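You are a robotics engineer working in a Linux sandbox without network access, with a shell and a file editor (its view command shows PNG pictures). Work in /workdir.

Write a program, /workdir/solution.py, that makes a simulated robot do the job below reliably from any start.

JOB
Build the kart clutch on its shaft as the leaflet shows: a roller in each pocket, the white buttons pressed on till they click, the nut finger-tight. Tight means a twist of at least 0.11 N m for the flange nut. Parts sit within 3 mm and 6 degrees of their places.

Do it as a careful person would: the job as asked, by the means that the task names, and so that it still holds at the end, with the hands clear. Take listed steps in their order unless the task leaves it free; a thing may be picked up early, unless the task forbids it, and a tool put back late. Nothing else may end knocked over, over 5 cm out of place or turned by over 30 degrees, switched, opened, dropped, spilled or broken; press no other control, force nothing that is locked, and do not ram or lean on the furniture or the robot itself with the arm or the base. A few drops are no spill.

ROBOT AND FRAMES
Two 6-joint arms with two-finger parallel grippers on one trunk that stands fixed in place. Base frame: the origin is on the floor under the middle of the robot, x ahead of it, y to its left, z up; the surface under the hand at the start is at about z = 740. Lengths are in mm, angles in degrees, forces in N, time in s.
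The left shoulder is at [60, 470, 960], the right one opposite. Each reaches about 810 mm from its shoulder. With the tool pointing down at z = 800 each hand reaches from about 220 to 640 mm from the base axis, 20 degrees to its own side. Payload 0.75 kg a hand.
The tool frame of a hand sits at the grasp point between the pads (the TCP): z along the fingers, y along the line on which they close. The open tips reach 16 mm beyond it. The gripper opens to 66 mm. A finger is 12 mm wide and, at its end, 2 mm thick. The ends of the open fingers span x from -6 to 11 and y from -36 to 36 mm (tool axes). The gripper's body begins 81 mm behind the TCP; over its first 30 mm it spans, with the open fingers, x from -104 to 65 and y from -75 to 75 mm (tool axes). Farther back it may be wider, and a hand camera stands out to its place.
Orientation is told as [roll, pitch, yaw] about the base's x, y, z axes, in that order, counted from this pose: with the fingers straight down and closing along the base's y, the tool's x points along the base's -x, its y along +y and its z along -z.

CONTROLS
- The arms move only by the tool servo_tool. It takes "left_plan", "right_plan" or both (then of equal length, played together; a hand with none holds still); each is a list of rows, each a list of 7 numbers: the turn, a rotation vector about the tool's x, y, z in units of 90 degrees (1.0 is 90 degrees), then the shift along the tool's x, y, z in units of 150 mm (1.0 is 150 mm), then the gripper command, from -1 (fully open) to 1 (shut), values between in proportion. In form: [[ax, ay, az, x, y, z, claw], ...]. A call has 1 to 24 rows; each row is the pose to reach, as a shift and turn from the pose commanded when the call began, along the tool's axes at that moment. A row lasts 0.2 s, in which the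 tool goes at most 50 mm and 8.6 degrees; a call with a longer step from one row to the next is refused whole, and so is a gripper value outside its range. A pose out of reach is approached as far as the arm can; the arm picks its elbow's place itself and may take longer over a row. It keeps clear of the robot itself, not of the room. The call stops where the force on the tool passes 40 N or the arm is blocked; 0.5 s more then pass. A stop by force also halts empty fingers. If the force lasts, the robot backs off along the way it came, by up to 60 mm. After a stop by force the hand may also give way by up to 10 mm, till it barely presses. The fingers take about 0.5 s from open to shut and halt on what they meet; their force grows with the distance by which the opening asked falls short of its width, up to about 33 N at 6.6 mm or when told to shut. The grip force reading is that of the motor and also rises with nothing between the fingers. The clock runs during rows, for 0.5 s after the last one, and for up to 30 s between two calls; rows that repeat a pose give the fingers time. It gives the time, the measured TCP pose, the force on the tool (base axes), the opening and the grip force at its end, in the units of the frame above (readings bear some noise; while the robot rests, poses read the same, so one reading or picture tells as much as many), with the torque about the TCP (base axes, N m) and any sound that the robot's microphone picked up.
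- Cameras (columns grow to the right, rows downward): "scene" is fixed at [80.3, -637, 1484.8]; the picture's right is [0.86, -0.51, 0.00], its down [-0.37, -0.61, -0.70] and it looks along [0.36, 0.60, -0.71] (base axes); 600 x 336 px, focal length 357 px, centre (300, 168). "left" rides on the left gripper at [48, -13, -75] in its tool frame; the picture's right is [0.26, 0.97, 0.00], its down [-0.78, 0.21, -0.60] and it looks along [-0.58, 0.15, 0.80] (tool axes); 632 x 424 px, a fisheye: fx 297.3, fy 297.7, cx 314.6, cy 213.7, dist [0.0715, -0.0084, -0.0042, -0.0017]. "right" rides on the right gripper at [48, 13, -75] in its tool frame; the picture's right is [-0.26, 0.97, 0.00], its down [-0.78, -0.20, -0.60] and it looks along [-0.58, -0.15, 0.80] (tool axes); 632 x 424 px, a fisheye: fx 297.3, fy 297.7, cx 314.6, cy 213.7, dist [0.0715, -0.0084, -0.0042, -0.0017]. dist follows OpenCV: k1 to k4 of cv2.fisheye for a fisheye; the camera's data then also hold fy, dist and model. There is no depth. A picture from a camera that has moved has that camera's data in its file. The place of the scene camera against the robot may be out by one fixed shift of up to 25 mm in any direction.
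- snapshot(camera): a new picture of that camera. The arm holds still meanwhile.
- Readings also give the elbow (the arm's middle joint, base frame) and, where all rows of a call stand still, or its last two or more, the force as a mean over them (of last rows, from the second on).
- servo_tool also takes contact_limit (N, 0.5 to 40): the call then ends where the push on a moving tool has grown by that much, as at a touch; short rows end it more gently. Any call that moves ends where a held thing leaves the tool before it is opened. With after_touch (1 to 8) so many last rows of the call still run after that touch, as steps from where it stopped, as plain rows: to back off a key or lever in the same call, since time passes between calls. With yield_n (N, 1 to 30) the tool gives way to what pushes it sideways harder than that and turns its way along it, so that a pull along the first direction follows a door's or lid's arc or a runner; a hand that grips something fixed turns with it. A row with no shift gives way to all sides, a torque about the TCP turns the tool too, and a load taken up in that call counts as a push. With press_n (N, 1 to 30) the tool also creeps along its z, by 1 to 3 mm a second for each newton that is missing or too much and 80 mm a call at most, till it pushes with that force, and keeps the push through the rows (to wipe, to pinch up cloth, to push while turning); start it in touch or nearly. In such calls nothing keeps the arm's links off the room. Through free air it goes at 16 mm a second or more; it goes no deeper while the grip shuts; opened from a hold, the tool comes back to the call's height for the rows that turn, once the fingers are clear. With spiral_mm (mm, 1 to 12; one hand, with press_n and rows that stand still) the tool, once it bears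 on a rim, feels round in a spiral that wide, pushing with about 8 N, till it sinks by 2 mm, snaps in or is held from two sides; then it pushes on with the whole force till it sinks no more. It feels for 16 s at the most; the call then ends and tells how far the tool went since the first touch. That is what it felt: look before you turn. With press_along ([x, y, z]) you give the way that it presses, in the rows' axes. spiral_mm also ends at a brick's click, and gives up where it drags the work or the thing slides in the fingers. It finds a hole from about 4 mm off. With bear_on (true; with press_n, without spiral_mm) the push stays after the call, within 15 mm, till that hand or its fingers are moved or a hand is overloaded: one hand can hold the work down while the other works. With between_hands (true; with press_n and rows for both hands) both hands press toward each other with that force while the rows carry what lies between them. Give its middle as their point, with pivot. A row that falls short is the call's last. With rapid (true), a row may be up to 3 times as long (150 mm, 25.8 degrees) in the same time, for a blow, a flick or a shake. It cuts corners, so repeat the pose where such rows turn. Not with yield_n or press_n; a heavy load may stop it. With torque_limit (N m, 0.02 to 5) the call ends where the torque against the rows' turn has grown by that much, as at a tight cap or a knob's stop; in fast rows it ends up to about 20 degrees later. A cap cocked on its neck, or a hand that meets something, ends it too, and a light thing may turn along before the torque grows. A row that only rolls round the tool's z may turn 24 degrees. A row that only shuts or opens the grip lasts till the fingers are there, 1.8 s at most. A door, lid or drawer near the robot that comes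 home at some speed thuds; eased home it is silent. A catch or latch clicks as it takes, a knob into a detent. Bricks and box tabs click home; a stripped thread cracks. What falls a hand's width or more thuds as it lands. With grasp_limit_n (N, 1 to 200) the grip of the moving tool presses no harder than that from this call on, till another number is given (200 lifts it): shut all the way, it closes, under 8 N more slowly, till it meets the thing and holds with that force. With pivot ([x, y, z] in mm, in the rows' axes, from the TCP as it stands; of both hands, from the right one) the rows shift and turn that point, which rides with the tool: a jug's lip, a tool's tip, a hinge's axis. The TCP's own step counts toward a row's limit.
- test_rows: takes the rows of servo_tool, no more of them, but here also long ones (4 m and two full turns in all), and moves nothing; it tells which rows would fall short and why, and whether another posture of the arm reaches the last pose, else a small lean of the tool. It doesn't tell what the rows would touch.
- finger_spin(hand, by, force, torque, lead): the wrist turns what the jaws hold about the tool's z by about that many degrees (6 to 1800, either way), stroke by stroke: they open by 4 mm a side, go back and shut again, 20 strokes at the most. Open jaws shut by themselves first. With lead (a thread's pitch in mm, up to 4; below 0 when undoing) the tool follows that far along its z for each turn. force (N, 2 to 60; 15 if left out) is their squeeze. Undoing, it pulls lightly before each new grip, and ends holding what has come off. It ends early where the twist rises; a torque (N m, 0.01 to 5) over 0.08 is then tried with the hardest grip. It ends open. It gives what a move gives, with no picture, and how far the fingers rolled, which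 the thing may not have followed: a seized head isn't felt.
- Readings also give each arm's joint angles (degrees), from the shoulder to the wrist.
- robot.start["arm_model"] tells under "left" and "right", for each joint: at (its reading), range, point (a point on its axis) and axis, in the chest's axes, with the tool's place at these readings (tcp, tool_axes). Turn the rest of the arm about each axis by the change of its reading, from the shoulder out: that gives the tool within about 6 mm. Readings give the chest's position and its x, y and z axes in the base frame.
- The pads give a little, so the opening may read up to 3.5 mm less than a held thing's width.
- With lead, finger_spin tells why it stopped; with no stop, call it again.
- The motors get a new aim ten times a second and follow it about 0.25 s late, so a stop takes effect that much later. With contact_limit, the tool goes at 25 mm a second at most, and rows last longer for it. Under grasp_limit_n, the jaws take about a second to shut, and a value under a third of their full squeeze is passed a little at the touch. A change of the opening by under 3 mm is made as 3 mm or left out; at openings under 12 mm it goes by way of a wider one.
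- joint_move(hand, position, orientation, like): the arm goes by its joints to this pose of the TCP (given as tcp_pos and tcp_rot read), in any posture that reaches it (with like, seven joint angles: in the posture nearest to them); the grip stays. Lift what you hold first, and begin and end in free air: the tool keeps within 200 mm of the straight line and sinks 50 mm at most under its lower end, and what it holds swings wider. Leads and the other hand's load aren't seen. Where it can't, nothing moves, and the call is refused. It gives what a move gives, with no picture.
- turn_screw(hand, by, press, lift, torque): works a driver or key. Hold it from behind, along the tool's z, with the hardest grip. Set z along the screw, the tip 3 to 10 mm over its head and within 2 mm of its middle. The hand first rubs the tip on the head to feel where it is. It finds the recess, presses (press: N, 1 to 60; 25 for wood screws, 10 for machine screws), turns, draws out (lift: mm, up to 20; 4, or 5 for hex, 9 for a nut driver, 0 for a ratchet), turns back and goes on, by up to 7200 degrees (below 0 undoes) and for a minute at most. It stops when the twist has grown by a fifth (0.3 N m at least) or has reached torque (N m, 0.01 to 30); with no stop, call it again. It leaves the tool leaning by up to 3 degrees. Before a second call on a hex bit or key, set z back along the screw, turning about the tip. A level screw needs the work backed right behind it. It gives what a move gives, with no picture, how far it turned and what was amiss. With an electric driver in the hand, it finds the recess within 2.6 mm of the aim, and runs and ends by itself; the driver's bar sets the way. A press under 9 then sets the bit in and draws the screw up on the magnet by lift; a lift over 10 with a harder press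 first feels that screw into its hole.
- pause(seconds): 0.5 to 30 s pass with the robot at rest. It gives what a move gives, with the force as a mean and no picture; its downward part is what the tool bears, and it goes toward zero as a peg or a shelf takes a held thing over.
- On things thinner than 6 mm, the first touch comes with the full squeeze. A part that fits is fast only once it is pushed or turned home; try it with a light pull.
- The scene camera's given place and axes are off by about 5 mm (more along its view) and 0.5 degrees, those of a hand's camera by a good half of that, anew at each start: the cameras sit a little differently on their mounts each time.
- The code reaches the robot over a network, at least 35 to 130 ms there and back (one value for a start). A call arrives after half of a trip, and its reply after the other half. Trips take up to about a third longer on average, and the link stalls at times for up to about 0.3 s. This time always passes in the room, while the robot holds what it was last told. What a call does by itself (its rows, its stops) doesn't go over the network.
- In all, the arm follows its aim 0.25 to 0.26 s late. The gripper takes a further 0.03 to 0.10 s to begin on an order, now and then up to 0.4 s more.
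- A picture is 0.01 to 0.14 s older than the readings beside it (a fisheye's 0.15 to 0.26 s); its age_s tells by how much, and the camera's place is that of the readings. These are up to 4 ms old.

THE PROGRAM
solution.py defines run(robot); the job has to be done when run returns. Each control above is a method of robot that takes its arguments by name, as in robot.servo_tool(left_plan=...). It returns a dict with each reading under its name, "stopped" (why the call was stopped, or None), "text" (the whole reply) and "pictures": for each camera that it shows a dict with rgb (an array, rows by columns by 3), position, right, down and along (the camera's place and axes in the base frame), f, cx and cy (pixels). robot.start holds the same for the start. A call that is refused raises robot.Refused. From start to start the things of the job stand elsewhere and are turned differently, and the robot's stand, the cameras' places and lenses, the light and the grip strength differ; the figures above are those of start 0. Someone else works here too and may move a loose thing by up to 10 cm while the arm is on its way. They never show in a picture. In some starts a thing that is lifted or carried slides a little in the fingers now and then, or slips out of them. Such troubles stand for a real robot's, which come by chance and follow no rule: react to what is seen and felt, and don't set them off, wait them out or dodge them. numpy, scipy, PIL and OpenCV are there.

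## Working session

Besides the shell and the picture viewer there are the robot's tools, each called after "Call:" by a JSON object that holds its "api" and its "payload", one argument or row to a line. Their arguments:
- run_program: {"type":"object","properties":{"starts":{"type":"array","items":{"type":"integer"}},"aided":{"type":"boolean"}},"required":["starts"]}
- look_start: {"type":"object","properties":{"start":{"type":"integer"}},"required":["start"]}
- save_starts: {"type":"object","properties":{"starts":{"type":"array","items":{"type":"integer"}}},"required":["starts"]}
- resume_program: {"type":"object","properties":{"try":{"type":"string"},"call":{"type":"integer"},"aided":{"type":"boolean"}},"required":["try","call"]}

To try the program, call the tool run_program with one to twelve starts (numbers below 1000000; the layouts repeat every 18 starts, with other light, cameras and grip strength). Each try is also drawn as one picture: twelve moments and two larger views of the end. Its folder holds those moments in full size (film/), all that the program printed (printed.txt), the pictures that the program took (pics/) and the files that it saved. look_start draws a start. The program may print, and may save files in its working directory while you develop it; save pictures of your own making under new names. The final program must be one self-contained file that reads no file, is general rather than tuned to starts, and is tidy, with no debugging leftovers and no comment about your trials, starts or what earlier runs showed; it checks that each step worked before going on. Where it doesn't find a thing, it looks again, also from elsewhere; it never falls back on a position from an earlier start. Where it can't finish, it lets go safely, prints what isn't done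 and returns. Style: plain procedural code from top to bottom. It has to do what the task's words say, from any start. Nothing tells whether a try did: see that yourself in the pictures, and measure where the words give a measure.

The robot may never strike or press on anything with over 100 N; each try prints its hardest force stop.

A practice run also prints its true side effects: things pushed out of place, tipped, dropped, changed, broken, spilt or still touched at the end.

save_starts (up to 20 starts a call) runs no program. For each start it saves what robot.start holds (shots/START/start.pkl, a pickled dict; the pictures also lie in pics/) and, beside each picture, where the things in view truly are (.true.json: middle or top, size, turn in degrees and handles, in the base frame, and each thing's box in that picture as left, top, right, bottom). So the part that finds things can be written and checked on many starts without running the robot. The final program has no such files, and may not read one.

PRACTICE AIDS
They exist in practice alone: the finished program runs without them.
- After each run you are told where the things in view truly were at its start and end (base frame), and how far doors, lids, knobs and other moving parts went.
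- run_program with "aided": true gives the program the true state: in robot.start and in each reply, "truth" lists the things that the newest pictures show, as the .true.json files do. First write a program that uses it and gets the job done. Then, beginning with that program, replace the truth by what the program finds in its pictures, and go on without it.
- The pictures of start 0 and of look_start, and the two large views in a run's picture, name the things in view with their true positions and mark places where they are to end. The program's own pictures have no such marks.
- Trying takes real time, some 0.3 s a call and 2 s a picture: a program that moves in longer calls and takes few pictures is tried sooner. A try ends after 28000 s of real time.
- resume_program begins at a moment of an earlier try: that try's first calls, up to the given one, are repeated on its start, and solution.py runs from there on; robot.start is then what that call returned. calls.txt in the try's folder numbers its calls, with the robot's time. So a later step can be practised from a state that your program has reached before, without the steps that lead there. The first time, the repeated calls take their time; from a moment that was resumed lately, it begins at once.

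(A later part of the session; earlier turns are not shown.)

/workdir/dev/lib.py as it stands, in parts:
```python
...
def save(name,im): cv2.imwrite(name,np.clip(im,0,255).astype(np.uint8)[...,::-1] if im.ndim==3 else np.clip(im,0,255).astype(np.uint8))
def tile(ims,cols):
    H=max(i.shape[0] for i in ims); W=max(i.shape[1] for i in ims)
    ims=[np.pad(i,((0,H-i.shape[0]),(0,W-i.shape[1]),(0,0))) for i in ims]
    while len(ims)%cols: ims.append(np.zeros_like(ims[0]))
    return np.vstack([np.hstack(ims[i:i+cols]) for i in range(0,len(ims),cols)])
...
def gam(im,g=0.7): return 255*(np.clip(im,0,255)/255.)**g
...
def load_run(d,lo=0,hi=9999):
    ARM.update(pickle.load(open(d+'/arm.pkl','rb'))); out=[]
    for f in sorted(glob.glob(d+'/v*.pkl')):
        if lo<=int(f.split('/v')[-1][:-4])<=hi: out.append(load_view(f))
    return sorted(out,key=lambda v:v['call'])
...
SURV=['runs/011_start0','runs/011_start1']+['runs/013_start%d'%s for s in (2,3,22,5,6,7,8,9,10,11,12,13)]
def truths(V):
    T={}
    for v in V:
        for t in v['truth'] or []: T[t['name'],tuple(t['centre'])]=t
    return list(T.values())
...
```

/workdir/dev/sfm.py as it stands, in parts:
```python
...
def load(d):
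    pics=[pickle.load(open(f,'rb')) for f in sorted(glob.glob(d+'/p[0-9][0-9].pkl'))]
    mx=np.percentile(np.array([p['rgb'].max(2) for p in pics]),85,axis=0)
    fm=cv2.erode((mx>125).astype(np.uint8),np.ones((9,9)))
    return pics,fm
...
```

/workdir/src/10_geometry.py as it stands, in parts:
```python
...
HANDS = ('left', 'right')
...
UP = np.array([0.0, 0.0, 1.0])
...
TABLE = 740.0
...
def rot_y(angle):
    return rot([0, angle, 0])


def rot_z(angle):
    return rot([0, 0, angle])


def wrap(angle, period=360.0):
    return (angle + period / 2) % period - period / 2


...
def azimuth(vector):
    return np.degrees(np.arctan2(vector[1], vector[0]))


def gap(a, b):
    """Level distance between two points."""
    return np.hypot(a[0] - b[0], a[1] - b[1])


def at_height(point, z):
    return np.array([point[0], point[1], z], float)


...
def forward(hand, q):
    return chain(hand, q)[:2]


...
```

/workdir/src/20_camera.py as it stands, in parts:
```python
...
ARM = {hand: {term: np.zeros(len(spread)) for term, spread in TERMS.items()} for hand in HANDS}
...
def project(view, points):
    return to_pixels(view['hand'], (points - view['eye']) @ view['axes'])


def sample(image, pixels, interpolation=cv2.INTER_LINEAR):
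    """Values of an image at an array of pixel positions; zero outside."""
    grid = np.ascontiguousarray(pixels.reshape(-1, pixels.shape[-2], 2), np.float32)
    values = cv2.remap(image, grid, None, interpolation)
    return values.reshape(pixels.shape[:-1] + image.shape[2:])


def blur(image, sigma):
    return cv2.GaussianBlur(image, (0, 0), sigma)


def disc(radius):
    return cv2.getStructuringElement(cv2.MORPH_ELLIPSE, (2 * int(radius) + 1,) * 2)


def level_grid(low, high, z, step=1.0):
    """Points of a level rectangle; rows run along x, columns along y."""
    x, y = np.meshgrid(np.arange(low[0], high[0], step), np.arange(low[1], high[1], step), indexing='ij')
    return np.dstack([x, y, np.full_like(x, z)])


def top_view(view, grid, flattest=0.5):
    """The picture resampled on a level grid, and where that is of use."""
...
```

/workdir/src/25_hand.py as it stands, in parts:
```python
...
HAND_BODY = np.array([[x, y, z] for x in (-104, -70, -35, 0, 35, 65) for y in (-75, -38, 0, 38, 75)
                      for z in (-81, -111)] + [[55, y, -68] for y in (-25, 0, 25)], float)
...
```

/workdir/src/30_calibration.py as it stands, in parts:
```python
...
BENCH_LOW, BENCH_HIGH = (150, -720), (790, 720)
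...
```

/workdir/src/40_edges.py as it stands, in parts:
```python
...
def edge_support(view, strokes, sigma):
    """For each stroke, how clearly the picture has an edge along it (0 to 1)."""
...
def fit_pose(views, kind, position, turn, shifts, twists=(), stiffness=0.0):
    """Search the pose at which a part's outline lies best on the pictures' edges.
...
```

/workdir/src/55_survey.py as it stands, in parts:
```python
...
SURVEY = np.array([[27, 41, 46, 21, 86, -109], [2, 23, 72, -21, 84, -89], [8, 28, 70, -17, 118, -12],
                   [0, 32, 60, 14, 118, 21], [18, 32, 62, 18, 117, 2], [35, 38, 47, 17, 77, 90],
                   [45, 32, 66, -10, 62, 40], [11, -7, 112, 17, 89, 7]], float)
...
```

View /tmp/a.png

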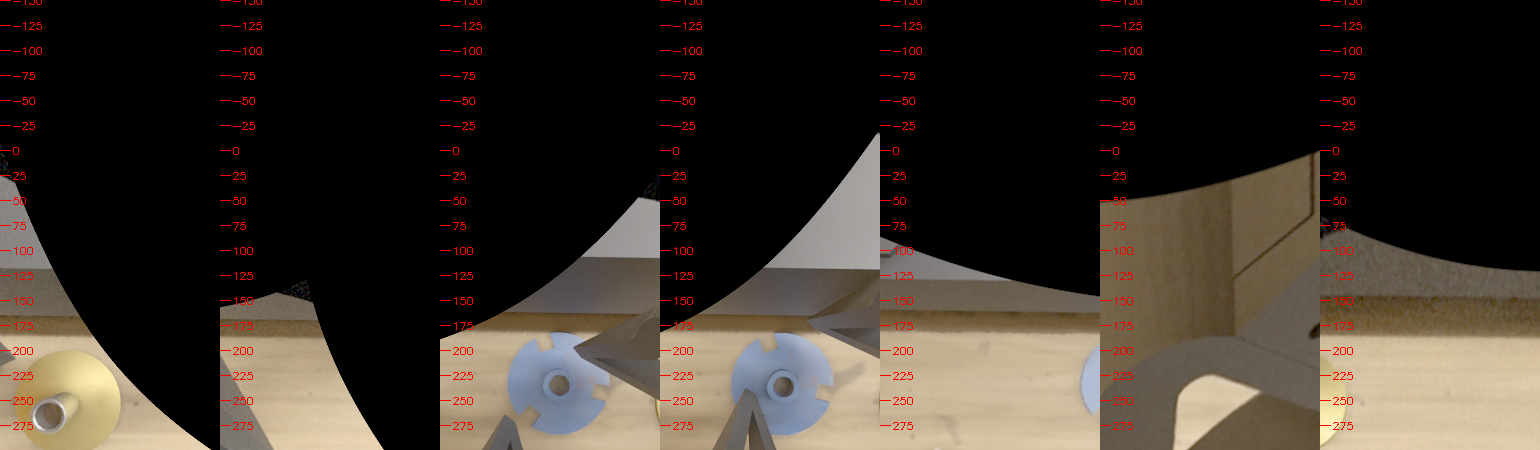

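```bash
cd /workdir
cat > src/60_find.py <<'E'
# ---------------------------------------------------------------- finding the parts
# A tint is a colour's lightness, redness and yellowness against the bench's wood.

LEVEL = np.eye(3)[:2]

# count, radius and height as it stands, lowest and highest tint, and the ring that has this tint
KINDS = {
    'ramp plate': (1, 50, 16, (-2, -2, -3), (2, -0.15, -0.6), (16, 46)),
    'sliding sheave': (1, 52, 34, (-1.2, -0.32, -0.62), (1, -0.05, -0.2), (14, 49)),
    'fixed sheave': (1, 52, 58, (-1.2, -0.2, 0.12), (1, 0.13, 2), (14, 49)),
    'roller': (6, 9, 13, (-2, -3, -0.45), (1, -0.28, 2), (0, 7)),
    'idler': (1, 17, 14, (-2, 0.13, 0.05), (1, 2, 2), (12, 17)),
    'spacer': (1, 16, 10, (-3, -0.3, -0.7), (-0.3, 0.04, -0.05), (9, 15.5)),
    'washer': (1, 16, 5, (-0.35, -0.3, -0.62), (1, 0, -0.14), (7.5, 15)),
    'nut': (1, 12.5, 14, (-2, -0.15, 0.14), (1, 0.15, 2), (5, 12)),
    'button': (3, 6.5, 21, (-0.05, -0.3, -0.62), (1, 0, -0.13), (0, 7))}
JIG_TINT, JIG_SIZE = ((-1.3, 0.0, -0.6), (0.1, 0.5, -0.08)), np.array([130, 150])
THINGS = []
WORK = {}


def wood_colour(view):
    """The wood's colour in a picture, judged by its hue in this camera's other pictures."""
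    if 'wood' not in view:
        top, seen = top_view(view, level_grid((200, -600), (680, 560), TABLE, 4.0), 0.3)
        colours = top[seen] if seen.sum() > 100 else view['rgb'][view['clear'] > 0].astype(np.float32)
        known = ARM[view['hand']].get('wood', np.median(colours, axis=0))
        tints = tint_of(colours, known)
        alike = (np.abs(tints) < [0.6, 0.08, 0.14]).all(1)
        view['wood'] = np.median(colours[alike], axis=0) if alike.sum() > 100 else known
    return view['wood']


def tint_of(colours, wood):
    logs = np.log(colours + 10) - np.log(wood + 10)
    return logs @ np.array([[2, 2, 2], [6, -6, 0], [3, 3, -6]], np.float32).T / 6


def tint_map(views, grid):
    """Median tint of a level grid over several pictures, and where any of them shows it."""
    layers = np.full((len(views),) + grid.shape, np.nan, np.float32)
    for layer, view in zip(layers, views):
        top, seen = top_view(view, grid, 0.4)
        layer[seen] = tint_of(top[seen], wood_colour(view))
    layers.sort(axis=0)
    count = np.isfinite(layers[..., :1]).sum(0, keepdims=True)
    tints = np.nan_to_num(sum(np.take_along_axis(layers, k, 0)[0] for k in ((count - 1) // 2, count // 2)) / 2)
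    seen = count[0, ..., 0] > 0
    wood = ((np.abs(tints) < [0.45, 0.09, 0.18]).all(2) & seen).astype(np.float32)
    size = (int(130 / (grid[1, 0, 0] - grid[0, 0, 0])),) * 2
    drift = cv2.blur(tints * wood[..., None], size) / (cv2.blur(wood, size)[..., None] + 0.03)
    return (tints - drift) * seen[..., None], seen


def within(tints, low, high):
    """How surely each tint lies between two others (0 to 1)."""
    margin = np.minimum(tints - np.float32(low), np.float32(high) - tints) / np.float32([0.2, 0.07, 0.1])
    return np.clip(0.5 + margin.min(-1), 0, 1)


def blob_scores(tints, grid, kind):
    """How much each place of a map looks like the middle of such a part."""
    low, high, (inner, outer) = KINDS[kind][3:]
    step = grid[1, 0, 0] - grid[0, 0, 0]
    span = np.arange(-int((outer + 14) / step), int((outer + 14) / step) + 1) * step
    radii = np.hypot(span[:, None], span)
    body, around = (radii >= inner) & (radii <= outer), (radii > outer + 6) & (radii < outer + 14)
    return cv2.filter2D(within(tints, low, high), -1, (body / body.sum() - around / around.sum()).astype(np.float32))


def lying(yaw):
    """Axes of a part that lies with its own axis pointing to this azimuth."""
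    return rot_z(yaw) @ rot_y(90)


def is_lying(thing):
    return abs(thing['turn'][2, 2]) < 0.7


def nearest_views(views, point, count):
    """The pictures that show a point from nearest."""
    showing = [view for view in views if sample(view['clear'], project(view, point)[None, None])[0, 0]]
    return sorted(showing, key=lambda view: np.linalg.norm(view['eye'] - point))[:count]


def size_up(views, kind, place):
    """Fit a part that was spotted near a place."""
    if kind in ('roller', 'button'):
        starts = [(at_height(place, TABLE + (17 if kind == 'roller' else 6.5)), lying(yaw), [50 * UP])
                  for yaw in range(0, 180 if kind == 'roller' else 360, 90)]
    else:
        starts = [(at_height(place, TABLE), np.eye(3), [60 * UP] if 'marks' in SHAPES[kind] else [])]
    views = nearest_views(views, starts[0][0], 4)
    reach = 14 if kind in ('roller', 'sliding sheave') else 7
    fits = [fit_pose(views, kind, position, turn, reach * LEVEL, twists) for position, turn, twists in starts if views]
    position, turn, support = max(fits, key=lambda fit: fit[2], default=(place, np.eye(3), 0))
    return {'kind': kind, 'position': position, 'turn': turn, 'support': support, 'fitted': False}


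def spot(views, tints, grid, free, kind, count):
    """The likeliest parts of a kind on the free places of a map."""
    scores = blob_scores(tints, grid, kind) * free
    found = []
    while len(found) < count + 2 and scores.max() > 0.22:
        place = grid.reshape(-1, 3)[scores.argmax()]
        thing = size_up(views, kind, place)
        thing['score'] = scores.max() * thing['support']
        found.append(thing)
        scores[np.linalg.norm(grid - place, axis=2) < 2 * KINDS[kind][1] + 6] = 0
    return sorted(found, key=lambda thing: -thing['score'])[:count]


def outside(grid, things, margin=4):
    """Mask of the grid's places that none of these things covers."""
    free = np.ones(grid.shape[:2], bool)
    for thing in things:
        free &= np.linalg.norm(grid[..., :2] - thing['position'][:2], axis=2) > KINDS[thing['kind']][1] + margin
    return free


def find_jig(views, tints, grid):
    """Find the shaft, and mark the leaflet and what else stands behind the jig."""
    step = grid[1, 0, 0] - grid[0, 0, 0]
    scores = cv2.blur(within(tints, *JIG_TINT), tuple((JIG_SIZE[::-1] / step).astype(int).tolist()))
    place = at_height(grid.reshape(-1, 3)[scores.argmax()], TABLE)
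    views = nearest_views(views, place + 30 * UP, 6)
    WORK['axis'], _, support = fit_pose(views, 'collar', place, np.eye(3), 14 * LEVEL)
    paper = ((tints[..., 2] < -0.13) & (grid[..., 0] > place[0] + 80)).astype(np.uint8)
    _, labels, boxes, _ = cv2.connectedComponentsWithStats(cv2.morphologyEx(paper, cv2.MORPH_OPEN, disc(3 / step)))
    WORK['leaflet'] = np.zeros(grid.shape[:2], np.uint8)
    for label, (left, _, wide, _, _) in enumerate(boxes):
        if label and 200 < wide * step < 800 and left > 0:
            points = np.argwhere(labels == label)[:, ::-1]
            behind = np.c_[points[:, 0], np.full(len(points), len(grid))]
            cv2.fillConvexPoly(WORK['leaflet'], cv2.convexHull(np.vstack([points, behind])), 1)
    return scores.max() > 0.45 and support > 0.25


def find_parts(views):
    """Fill THINGS with the parts that the survey shows; tells whether the jig was found."""
    for hand in HANDS:
        ARM[hand]['wood'] = np.median([wood_colour(view) for view in views if view['hand'] == hand], axis=0)
    grid = level_grid(BENCH_LOW, BENCH_HIGH, TABLE + 8, MAP_STEP)
    tints, seen = tint_map(views, grid)
    if not find_jig(views, tints, grid):
        return False
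    free = seen & (WORK['leaflet'] == 0) & (np.abs(grid - WORK['axis'])[..., :2] > JIG_SIZE / 2).any(2)
    free &= grid[..., 0] > 178
    for kind in KINDS:
        THINGS.extend(spot(views, tints, grid, free & outside(grid, THINGS), kind, KINDS[kind][0]))
    return True


E
sed -i 's/^BENCH_LOW, BENCH_HIGH = .*/BENCH_LOW, BENCH_HIGH, MAP_STEP = (150, -720), (790, 720), 2.0/' src/30_calibration.py
cat > dev/tfind.py <<'E'
exec(open('/workdir/dev/lib.py').read())
NAME={'shaft spacer':'spacer','idler bushing':'idler','roller weight':'roller','thick washer':'washer','slide button':'button','flange nut':'nut'}
for d in (sys.argv[1:] or SURV):
    V=load_run(d)[:16]; T=truths(V); THINGS.clear(); t=time.time()
    for h in HANDS: ARM[h].pop('wood',None)
    ok=find_parts(V); t=time.time()-t
    A=[];B=[];rows=[]
    for th in THINGS:
        c=[x for x in T if NAME.get(x['name'],x['name'])==th['kind']]
        x=min(c,key=lambda x:gap(x['centre'],th['position'])); rows.append((th,x))
        if gap(x['centre'],th['position'])<25: A.append(complex(*th['position'][:2])); B.append(complex(*x['centre'][:2]))
    A=np.array(A);B=np.array(B); r=np.sum((B-B.mean())*np.conj(A-A.mean())); r/=abs(r); f=lambda p:(complex(*p[:2])-A.mean())*r+B.mean()
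    bad=[]
    for th,x in rows:
        e=abs(f(th['position'])-complex(*x['centre'][:2])); k=th['kind']
        dy={'button':lambda:wrap(azimuth(th['turn'][:,2])-x['yaw']),'roller':lambda:wrap(azimuth(th['turn'][:,2])-x['yaw']-90,180),'ramp plate':lambda:wrap(azimuth(th['turn'][:,0])-x['yaw'],120),'sliding sheave':lambda:wrap(azimuth(th['turn'][:,0])-x['yaw'],120),'nut':lambda:wrap(azimuth(th['turn'][:,0])-x['yaw'],60)}.get(k,lambda:0)()
        if e>2 or abs(dy)>10 or th['score']<0.2: bad.append('%s %.1f/%d s%.2f'%(k[:7],e,dy,th['score']))
    a=f(WORK['axis']); print(d[-7:],ok,len(THINGS),'%.0fs'%t,'shaft %.0f %.0f L%.0f R%.0f'%(a.real,a.imag,abs(a-(60+470j)),abs(a-(60-470j))),'leaf',int(WORK['leaflet'].sum()),bad)
    pickle.dump((WORK,THINGS),open(d+'/world.pkl','wb'))
E
python3 dev/tfind.py
```

```text
_start0 True 16 5s shaft 445 -60 L655 R562 leaf 15336 ['sliding 1.5/57 s0.48', 'roller 958.2/70 s0.56', 'button 1.1/178 s0.60']
_start1 True 16 5s shaft 494 -160 L765 R534 leaf 8525 ['roller 936.8/-42 s0.28', 'roller 835.7/30 s0.25', 'nut 1.0/-11 s0.58', 'button 0.3/-177 s0.57']
_start2 True 16 5s shaft 445 -111 L697 R527 leaf 14708 ['roller 965.3/-73 s0.24', 'roller 954.9/-66 s0.24', 'button 0.9/-89 s0.63', 'button 1.4/179 s0.61', 'button 1.9/-175 s0.50']
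_start3 True 16 6s shaft 495 -111 L726 R564 leaf 8304 ['sliding 2.0/0 s0.50', 'roller 894.5/-45 s0.34', 'roller 862.2/10 s0.24', 'button 1.2/-170 s0.68', 'button 1.3/177 s0.63', 'button 0.7/179 s0.59']
start22 True 16 5s shaft 445 -61 L656 R562 leaf 12874 ['roller 929.7/-22 s0.27', 'button 1.5/-174 s0.63', 'button 1.0/174 s0.51']
_start5 True 16 6s shaft 446 -161 L740 R494 leaf 12419 ['button 1.4/176 s0.50']
_start6 True 16 5s shaft 445 39 L578 R639 leaf 20609 ['button 1.0/179 s0.52', 'button 2.0/175 s0.50']
_start7 True 16 6s shaft 445 -60 L655 R563 leaf 14443 ['roller 919.8/-39 s0.22', 'roller 865.5/37 s0.21', 'roller 882.4/-43 s0.19', 'nut 1.3/-15 s0.51', 'button 1.6/177 s0.61', 'button 1.5/-174 s0.53', 'button 0.8/90 s0.46']
_start8 True 16 6s shaft 495 -60 L686 R598 leaf 6823 ['roller 917.5/-47 s0.26', 'roller 846.5/35 s0.20', 'roller 903.0/32 s0.19', 'roller 886.9/-56 s0.19', 'nut 2.1/2 s0.39']
_start9 True 16 5s shaft 495 -110 L726 R565 leaf 10817 ['roller 969.5/-28 s0.25', 'roller 914.1/-38 s0.25', 'roller 864.6/39 s0.25', 'roller 900.5/53 s0.20', 'nut 1.6/13 s0.52']
start10 True 16 6s shaft 495 -110 L725 R564 leaf 9790 ['idler 2.3/0 s0.66', 'button 1.1/177 s0.63', 'button 2.4/-4 s0.53']
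start11 True 16 5s shaft 545 -59 L718 R635 leaf 4791 ['roller 861.3/54 s0.25', 'button 0.7/178 s0.42']
start12 True 16 4s shaft 495 91 L577 R710 leaf 8276 ['sliding 2.0/1 s0.54', 'button 2.6/-177 s0.51']
start13 True 14 4s shaft 445 141 L506 R722 leaf 12901 ['sliding 2.1/0 s0.52', 'roller 2.5/-27 s0.22', 'button 1.4/176 s0.47']
```

```bash
cd /workdir && python3 - <<'E'
s=open('src/60_find.py').read()
a=s.index("def find_parts")
s=s[:a]+'''def find_parts(views):
    """Fill THINGS with the parts that the survey shows; tells whether the jig was found."""
    for hand in HANDS:
        ARM[hand]['wood'] = np.median([wood_colour(view) for view in views if view['hand'] == hand], axis=0)
    grid = level_grid(BENCH_LOW, BENCH_HIGH, TABLE + 8, MAP_STEP)
    (tints, seen), raised = tint_map(views, grid), tint_map(views, grid + 12 * UP)[0]
    if not find_jig(views, tints, grid):
        return False
    wood = ((np.abs(tints) < [0.6, 0.1, 0.18]).all(2) & seen).astype(np.uint8)
    _, labels, boxes, _ = cv2.connectedComponentsWithStats(cv2.morphologyEx(wood, cv2.MORPH_OPEN, disc(6)))
    left, _, wide, _, _ = boxes[1 + boxes[1:, 4].argmax()]
    WORK['free'] = (WORK['leaflet'] == 0) & (np.abs(grid - WORK['axis'])[..., :2] > JIG_SIZE / 2).any(2)
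    WORK['free'][:, :left + 4] = WORK['free'][:, left + wide - 4:] = WORK['free'][grid[..., 0] < 176] = False
    for kind in KINDS:
        THINGS.extend(spot(views, raised if kind == 'roller' else tints, grid,
                           WORK['free'] & outside(grid, THINGS), kind, KINDS[kind][0]))
    return True


'''
s=s.replace("reach = 14 if kind in ('roller', 'sliding sheave') else 7","reach = 14 if kind == 'sliding sheave' else 7")
open('src/60_find.py','w').write(s)
E
sed -i "s/{'button':lambda:wrap(azimuth(th\['turn'\]\[:,2\])-x\['yaw'\])/{'button':lambda:wrap(azimuth(th['turn'][:,2])-x['yaw'],180)/; s/e>2 or/e>2.5 or/" dev/tfind.py; python3 dev/tfind.py
cat > /tmp/t.py <<'E'
exec(open('/workdir/dev/lib.py').read())
# refine shaft/collar circles over all surveys
rs=np.arange(4,24,0.25); zs=np.arange(8,135,0.5); S=np.zeros((len(zs),len(rs))); N=0
ang=np.linspace(0,2*np.pi,40,endpoint=False); out=np.c_[np.cos(ang),np.sin(ang),0*ang]
for d in SURV:
    V=load_run(d)[:16]; W,T=pickle.load(open(d+'/world.pkl','rb')); c=W['axis']; vs=nearest_views(V,c+60*UP,6)
    c2=fit_pose(vs,'shaft',c,np.eye(3),3*LEVEL); print(d[-7:],(c2[0]-c)[:2],'%.2f'%c2[2],end='; ')
    P=c+zs[:,None,None,None]*UP+rs[None,:,None,None]*out; st=np.stack([P,np.broadcast_to(np.cross(UP,out),P.shape)],-2)
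    for v in vs: S+=edge_support(v,st,0.7).mean(-1); N+=1
S/=N
from scipy.ndimage import maximum_filter
for i,j in np.argwhere((S==maximum_filter(S,(7,7)))&(S>0.2)): print('\nr',rs[j],'z',zs[i],'%.2f'%S[i,j],end='')
E
python3 /tmp/t.py
```

```text
_start0 True 16 6s shaft 445 -60 L655 R562 leaf 15336 ['sliding 1.5/57 s0.48']
_start1 True 16 5s shaft 494 -160 L765 R534 leaf 8525 ['nut 1.0/-11 s0.58']
_start2 True 16 6s shaft 445 -111 L697 R527 leaf 14708 ['button 1.0/-89 s0.63']
_start3 True 16 5s shaft 495 -111 L726 R564 leaf 8304 []
start22 True 16 5s shaft 445 -61 L656 R562 leaf 12874 []
_start5 True 16 5s shaft 446 -161 L740 R494 leaf 12419 []
_start6 True 16 5s shaft 445 39 L578 R639 leaf 20609 []
_start7 True 16 5s shaft 445 -60 L655 R563 leaf 14443 ['nut 1.2/-15 s0.51', 'button 0.8/-89 s0.46']
_start8 True 16 5s shaft 495 -60 L686 R598 leaf 6823 []
_start9 True 16 5s shaft 495 -110 L725 R565 leaf 10817 ['nut 1.5/13 s0.52']
start10 True 16 5s shaft 495 -110 L725 R564 leaf 9790 []
start11 True 16 6s shaft 544 -59 L718 R635 leaf 4791 []
start12 True 16 5s shaft 495 91 L577 R710 leaf 8276 ['button 2.6/2 s0.51']
start13 True 16 5s shaft 445 141 L506 R722 leaf 12901 []
_start0 [-0.17  0.64] 0.49; _start1 [ 0.4 -0.6] 0.45; _start2 [-0.01  0.37] 0.46; _start3 [-0.3   1.07] 0.49; start22 [-0.14  0.52] 0.51; _start5 [-0.21  0.48] 0.51; _start6 [-0.2   1.06] 0.46; _start7 [-0.18 -0.31] 0.48; _start8 [-0.29 -0.12] 0.51; _start9 [-0.07  0.54] 0.47; start10 [0.2  0.22] 0.46; start11 [ 0.62 -0.75] 0.49; start12 [-0.59 -0.31] 0.47; start13 [0.58 2.17] 0.39; 
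r 4.0 z 10.0 0.20
r 8.5 z 14.5 0.22
r 22.5 z 15.0 0.36
r 21.25 z 28.5 0.40
r 8.25 z 30.0 0.34
r 9.0 z 82.0 0.20
r 9.0 z 88.5 0.20
r 9.0 z 96.5 0.21
r 8.75 z 100.5 0.21
r 7.0 z 112.5 0.30
r 5.0 z 126.0 0.37
```

```bash
cd /workdir && cat > /tmp/t.py <<'E'
exec(open('/workdir/dev/lib.py').read())
ims=[]
for d in SURV[-2:]:
    V=load_run(d)[:16]; ims+=[gam(V[k]['rgb']) for k in (9,10)]+[cv2.imread(d+'/pics/000_scene.png')[...,::-1]]
for q in SURVEY:
    p,R=forward('right',q); B=HAND_BODY@R.T+p; print(p.round(),B[:,1].min().round(),B[:,0].max().round(),B[:,2].min().round())
save('/tmp/a.png',tile(ims,3))
E
python3 /tmp/t.py
```

```text
[ 531. -150.  978.] -283.0 636.0 1016.0
[ 538. -524. 1000.] -560.0 613.0 1037.0
[ 438. -469. 1001.] -522.0 604.0 987.0
[ 470. -427. 1004.] -547.0 633.0 1012.0
[ 430. -292.  999.] -397.0 593.0 991.0
[ 512.  -84. 1004.] -246.0 626.0 1025.0
[489. -85. 956.] -181.0 568.0 996.0
[ 311. -362. 1002.] -466.0 443.0 1030.0
```

View /tmp/a.png

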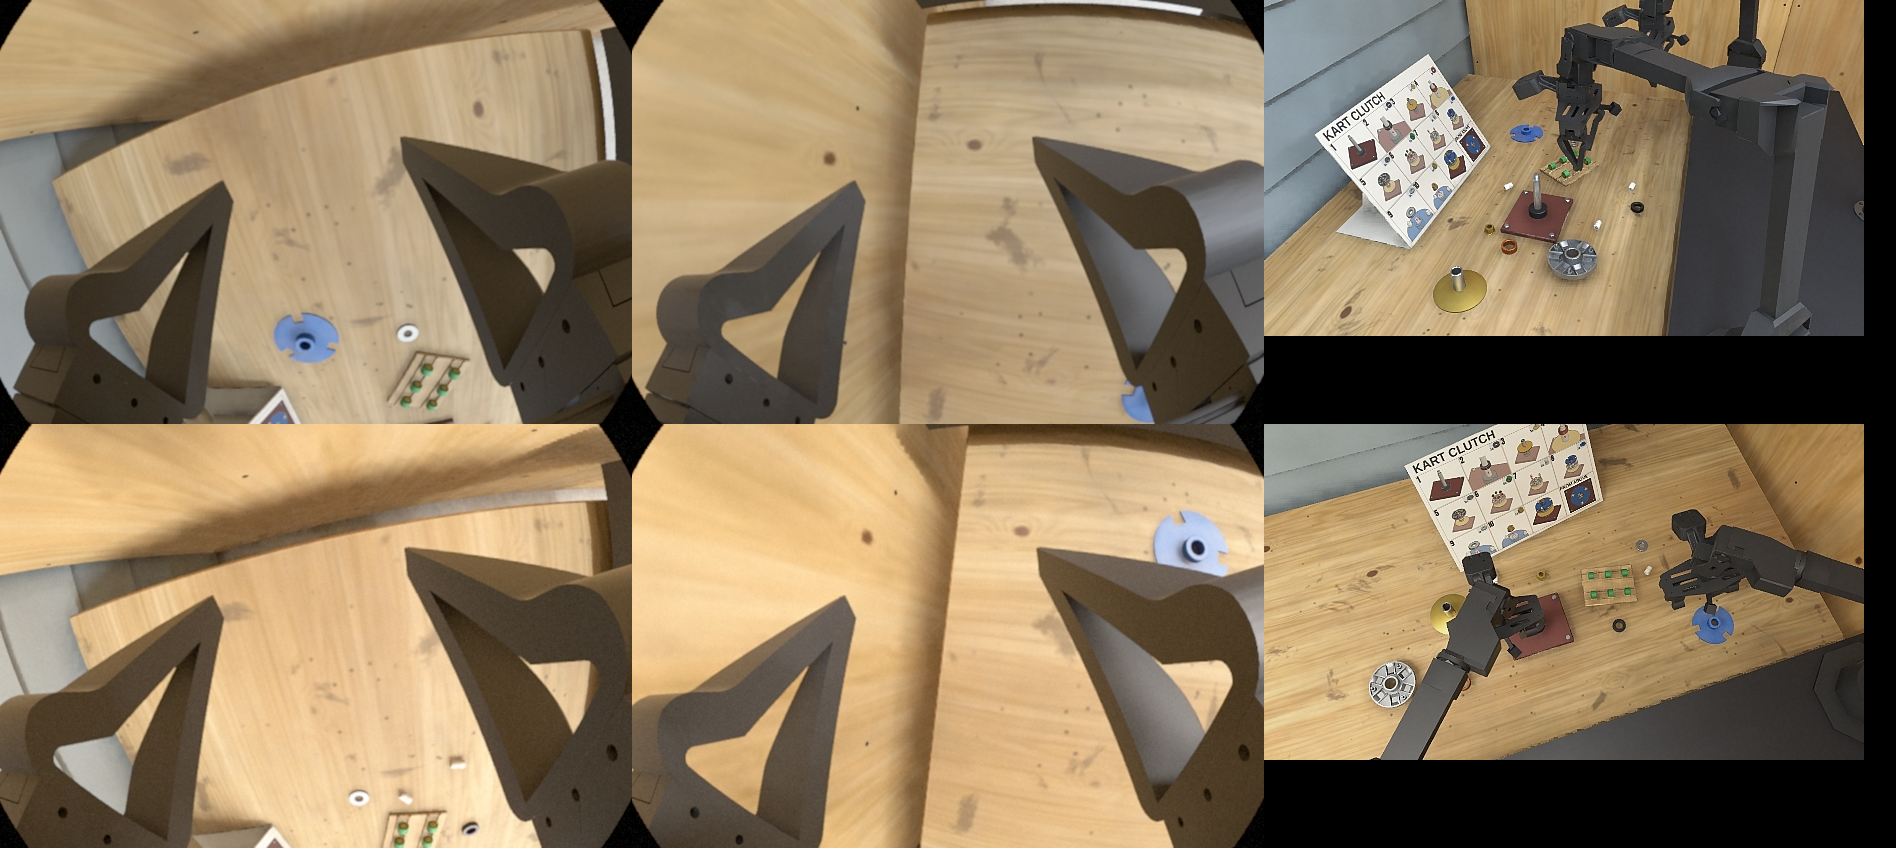

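```bash
cd /workdir && ls -la . src dev runs && wc -l src/*.py
```

```text
.:
total 72
drwxr-xr-x  9 agent agent  4096 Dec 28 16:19 .
drwxr-xr-x 22 root  root   4096 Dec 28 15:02 ..
drwxr-xr-x  2 agent agent  4096 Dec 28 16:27 __pycache__
-rwxr-xr-x  1 agent agent   123 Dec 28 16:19 build.sh
drwxr-xr-x  2 agent agent  4096 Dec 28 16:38 dev
drwxr-xr-x  2 agent agent  4096 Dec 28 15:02 pics
drwxr-xr-x 27 agent agent  4096 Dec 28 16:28 runs
drwxr-xr-x 20 agent agent  4096 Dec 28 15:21 shots
-rw-r--r--  1 agent agent 26162 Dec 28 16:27 solution.py
drwxr-xr-x  2 agent agent  4096 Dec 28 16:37 src
drwxr-xr-x  3 agent agent  4096 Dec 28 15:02 start0

dev:
total 116
drwxr-xr-x 2 agent agent 4096 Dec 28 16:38 .
drwxr-xr-x 9 agent agent 4096 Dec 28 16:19 ..
-rw-r--r-- 1 agent agent 1573 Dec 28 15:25 base.py
-rw-r--r-- 1 agent agent 1721 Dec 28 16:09 cal0.pkl
-rw-r--r-- 1 agent agent  560 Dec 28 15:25 e1.py
-rw-r--r-- 1 agent agent 1363 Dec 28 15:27 e2.py
-rw-r--r-- 1 agent agent  886 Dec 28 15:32 e3.py
-rw-r--r-- 1 agent agent 1561 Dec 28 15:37 e4.py
-rw-r--r-- 1 agent agent 1060 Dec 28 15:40 e5.py
-rw-r--r-- 1 agent agent 2087 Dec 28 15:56 e6.py
-rw-r--r-- 1 agent agent 1823 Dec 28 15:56 e7.py
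-rw-r--r-- 1 agent agent 2220 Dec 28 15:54 fitk.py
-rw-r--r-- 1 agent agent 2306 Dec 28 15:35 kin.py
-rw-r--r-- 1 agent agent 4651 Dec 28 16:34 lib.py
-rw-r--r-- 1 agent agent  871 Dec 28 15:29 mont.py
-rw-r--r-- 1 agent agent 1157 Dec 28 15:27 mot.py
-rw-r--r-- 1 agent agent 7614 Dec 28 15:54 poses_009_start0.pkl
-rw-r--r-- 1 agent agent 7614 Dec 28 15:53 poses_009_start22.pkl
-rw-r--r-- 1 agent agent 1485 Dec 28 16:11 rz.py
-rw-r--r-- 1 agent agent 4319 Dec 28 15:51 sfm.py
-rw-r--r-- 1 agent agent  698 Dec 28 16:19 spy.py
-rw-r--r-- 1 agent agent 2025 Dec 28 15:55 survopt.py
-rw-r--r-- 1 agent agent 1619 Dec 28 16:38 tfind.py
-rw-r--r-- 1 agent agent 1266 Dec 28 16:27 x1.py
-rw-r--r-- 1 agent agent  739 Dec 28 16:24 x2.py

runs:
total 108
drwxr-xr-x 27 agent agent 4096 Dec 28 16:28 .
drwxr-xr-x  9 agent agent 4096 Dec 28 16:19 ..
drwxr-xr-x  3 agent agent 4096 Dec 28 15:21 002_start1
drwxr-xr-x  4 agent agent 4096 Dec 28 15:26 003_start0
drwxr-xr-x  4 agent agent 4096 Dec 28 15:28 004_start0
drwxr-xr-x  4 agent agent 4096 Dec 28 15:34 005_start0
drwxr-xr-x  4 agent agent 4096 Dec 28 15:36 006_start0
drwxr-xr-x  4 agent agent 4096 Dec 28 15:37 007_start0
drwxr-xr-x  4 agent agent 4096 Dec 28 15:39 008_start0
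drwxr-xr-x  4 agent agent 4096 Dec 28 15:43 009_start0
drwxr-xr-x  4 agent agent 4096 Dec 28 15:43 009_start22
drwxr-xr-x  4 agent agent 4096 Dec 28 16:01 010_start0
drwxr-xr-x  4 agent agent 4096 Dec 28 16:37 011_start0
drwxr-xr-x  4 agent agent 4096 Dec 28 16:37 011_start1
drwxr-xr-x  4 agent agent 4096 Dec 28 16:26 012_start0
drwxr-xr-x  4 agent agent 4096 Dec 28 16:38 013_start10
drwxr-xr-x  4 agent agent 4096 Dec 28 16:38 013_start11
drwxr-xr-x  4 agent agent 4096 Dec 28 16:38 013_start12
drwxr-xr-x  4 agent agent 4096 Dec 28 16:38 013_start13
drwxr-xr-x  4 agent agent 4096 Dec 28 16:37 013_start2
drwxr-xr-x  4 agent agent 4096 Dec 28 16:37 013_start22
drwxr-xr-x  4 agent agent 4096 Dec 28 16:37 013_start3
drwxr-xr-x  4 agent agent 4096 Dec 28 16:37 013_start5
drwxr-xr-x  4 agent agent 4096 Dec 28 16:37 013_start6
drwxr-xr-x  4 agent agent 4096 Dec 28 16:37 013_start7
drwxr-xr-x  4 agent agent 4096 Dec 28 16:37 013_start8
drwxr-xr-x  4 agent agent 4096 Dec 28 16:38 013_start9

src:
total 64
drwxr-xr-x 2 agent agent 4096 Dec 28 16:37 .
drwxr-xr-x 9 agent agent 4096 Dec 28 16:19 ..
-rw-r--r-- 1 agent agent 5016 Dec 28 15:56 10_geometry.py
-rw-r--r-- 1 agent agent 4231 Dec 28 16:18 20_camera.py
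-rw-r--r-- 1 agent agent 1572 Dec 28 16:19 25_hand.py
-rw-r--r-- 1 agent agent 4795 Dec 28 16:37 30_calibration.py
-rw-r--r-- 1 agent agent 6908 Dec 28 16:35 40_edges.py
-rw-r--r-- 1 agent agent 5569 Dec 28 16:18 50_motion.py
-rw-r--r-- 1 agent agent 1187 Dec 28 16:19 55_survey.py
-rw-r--r-- 1 agent agent 7963 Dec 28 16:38 60_find.py
  142 src/10_geometry.py
  102 src/20_camera.py
   32 src/25_hand.py
   94 src/30_calibration.py
  128 src/40_edges.py
  132 src/50_motion.py
   34 src/55_survey.py
  157 src/60_find.py
  821 total
```

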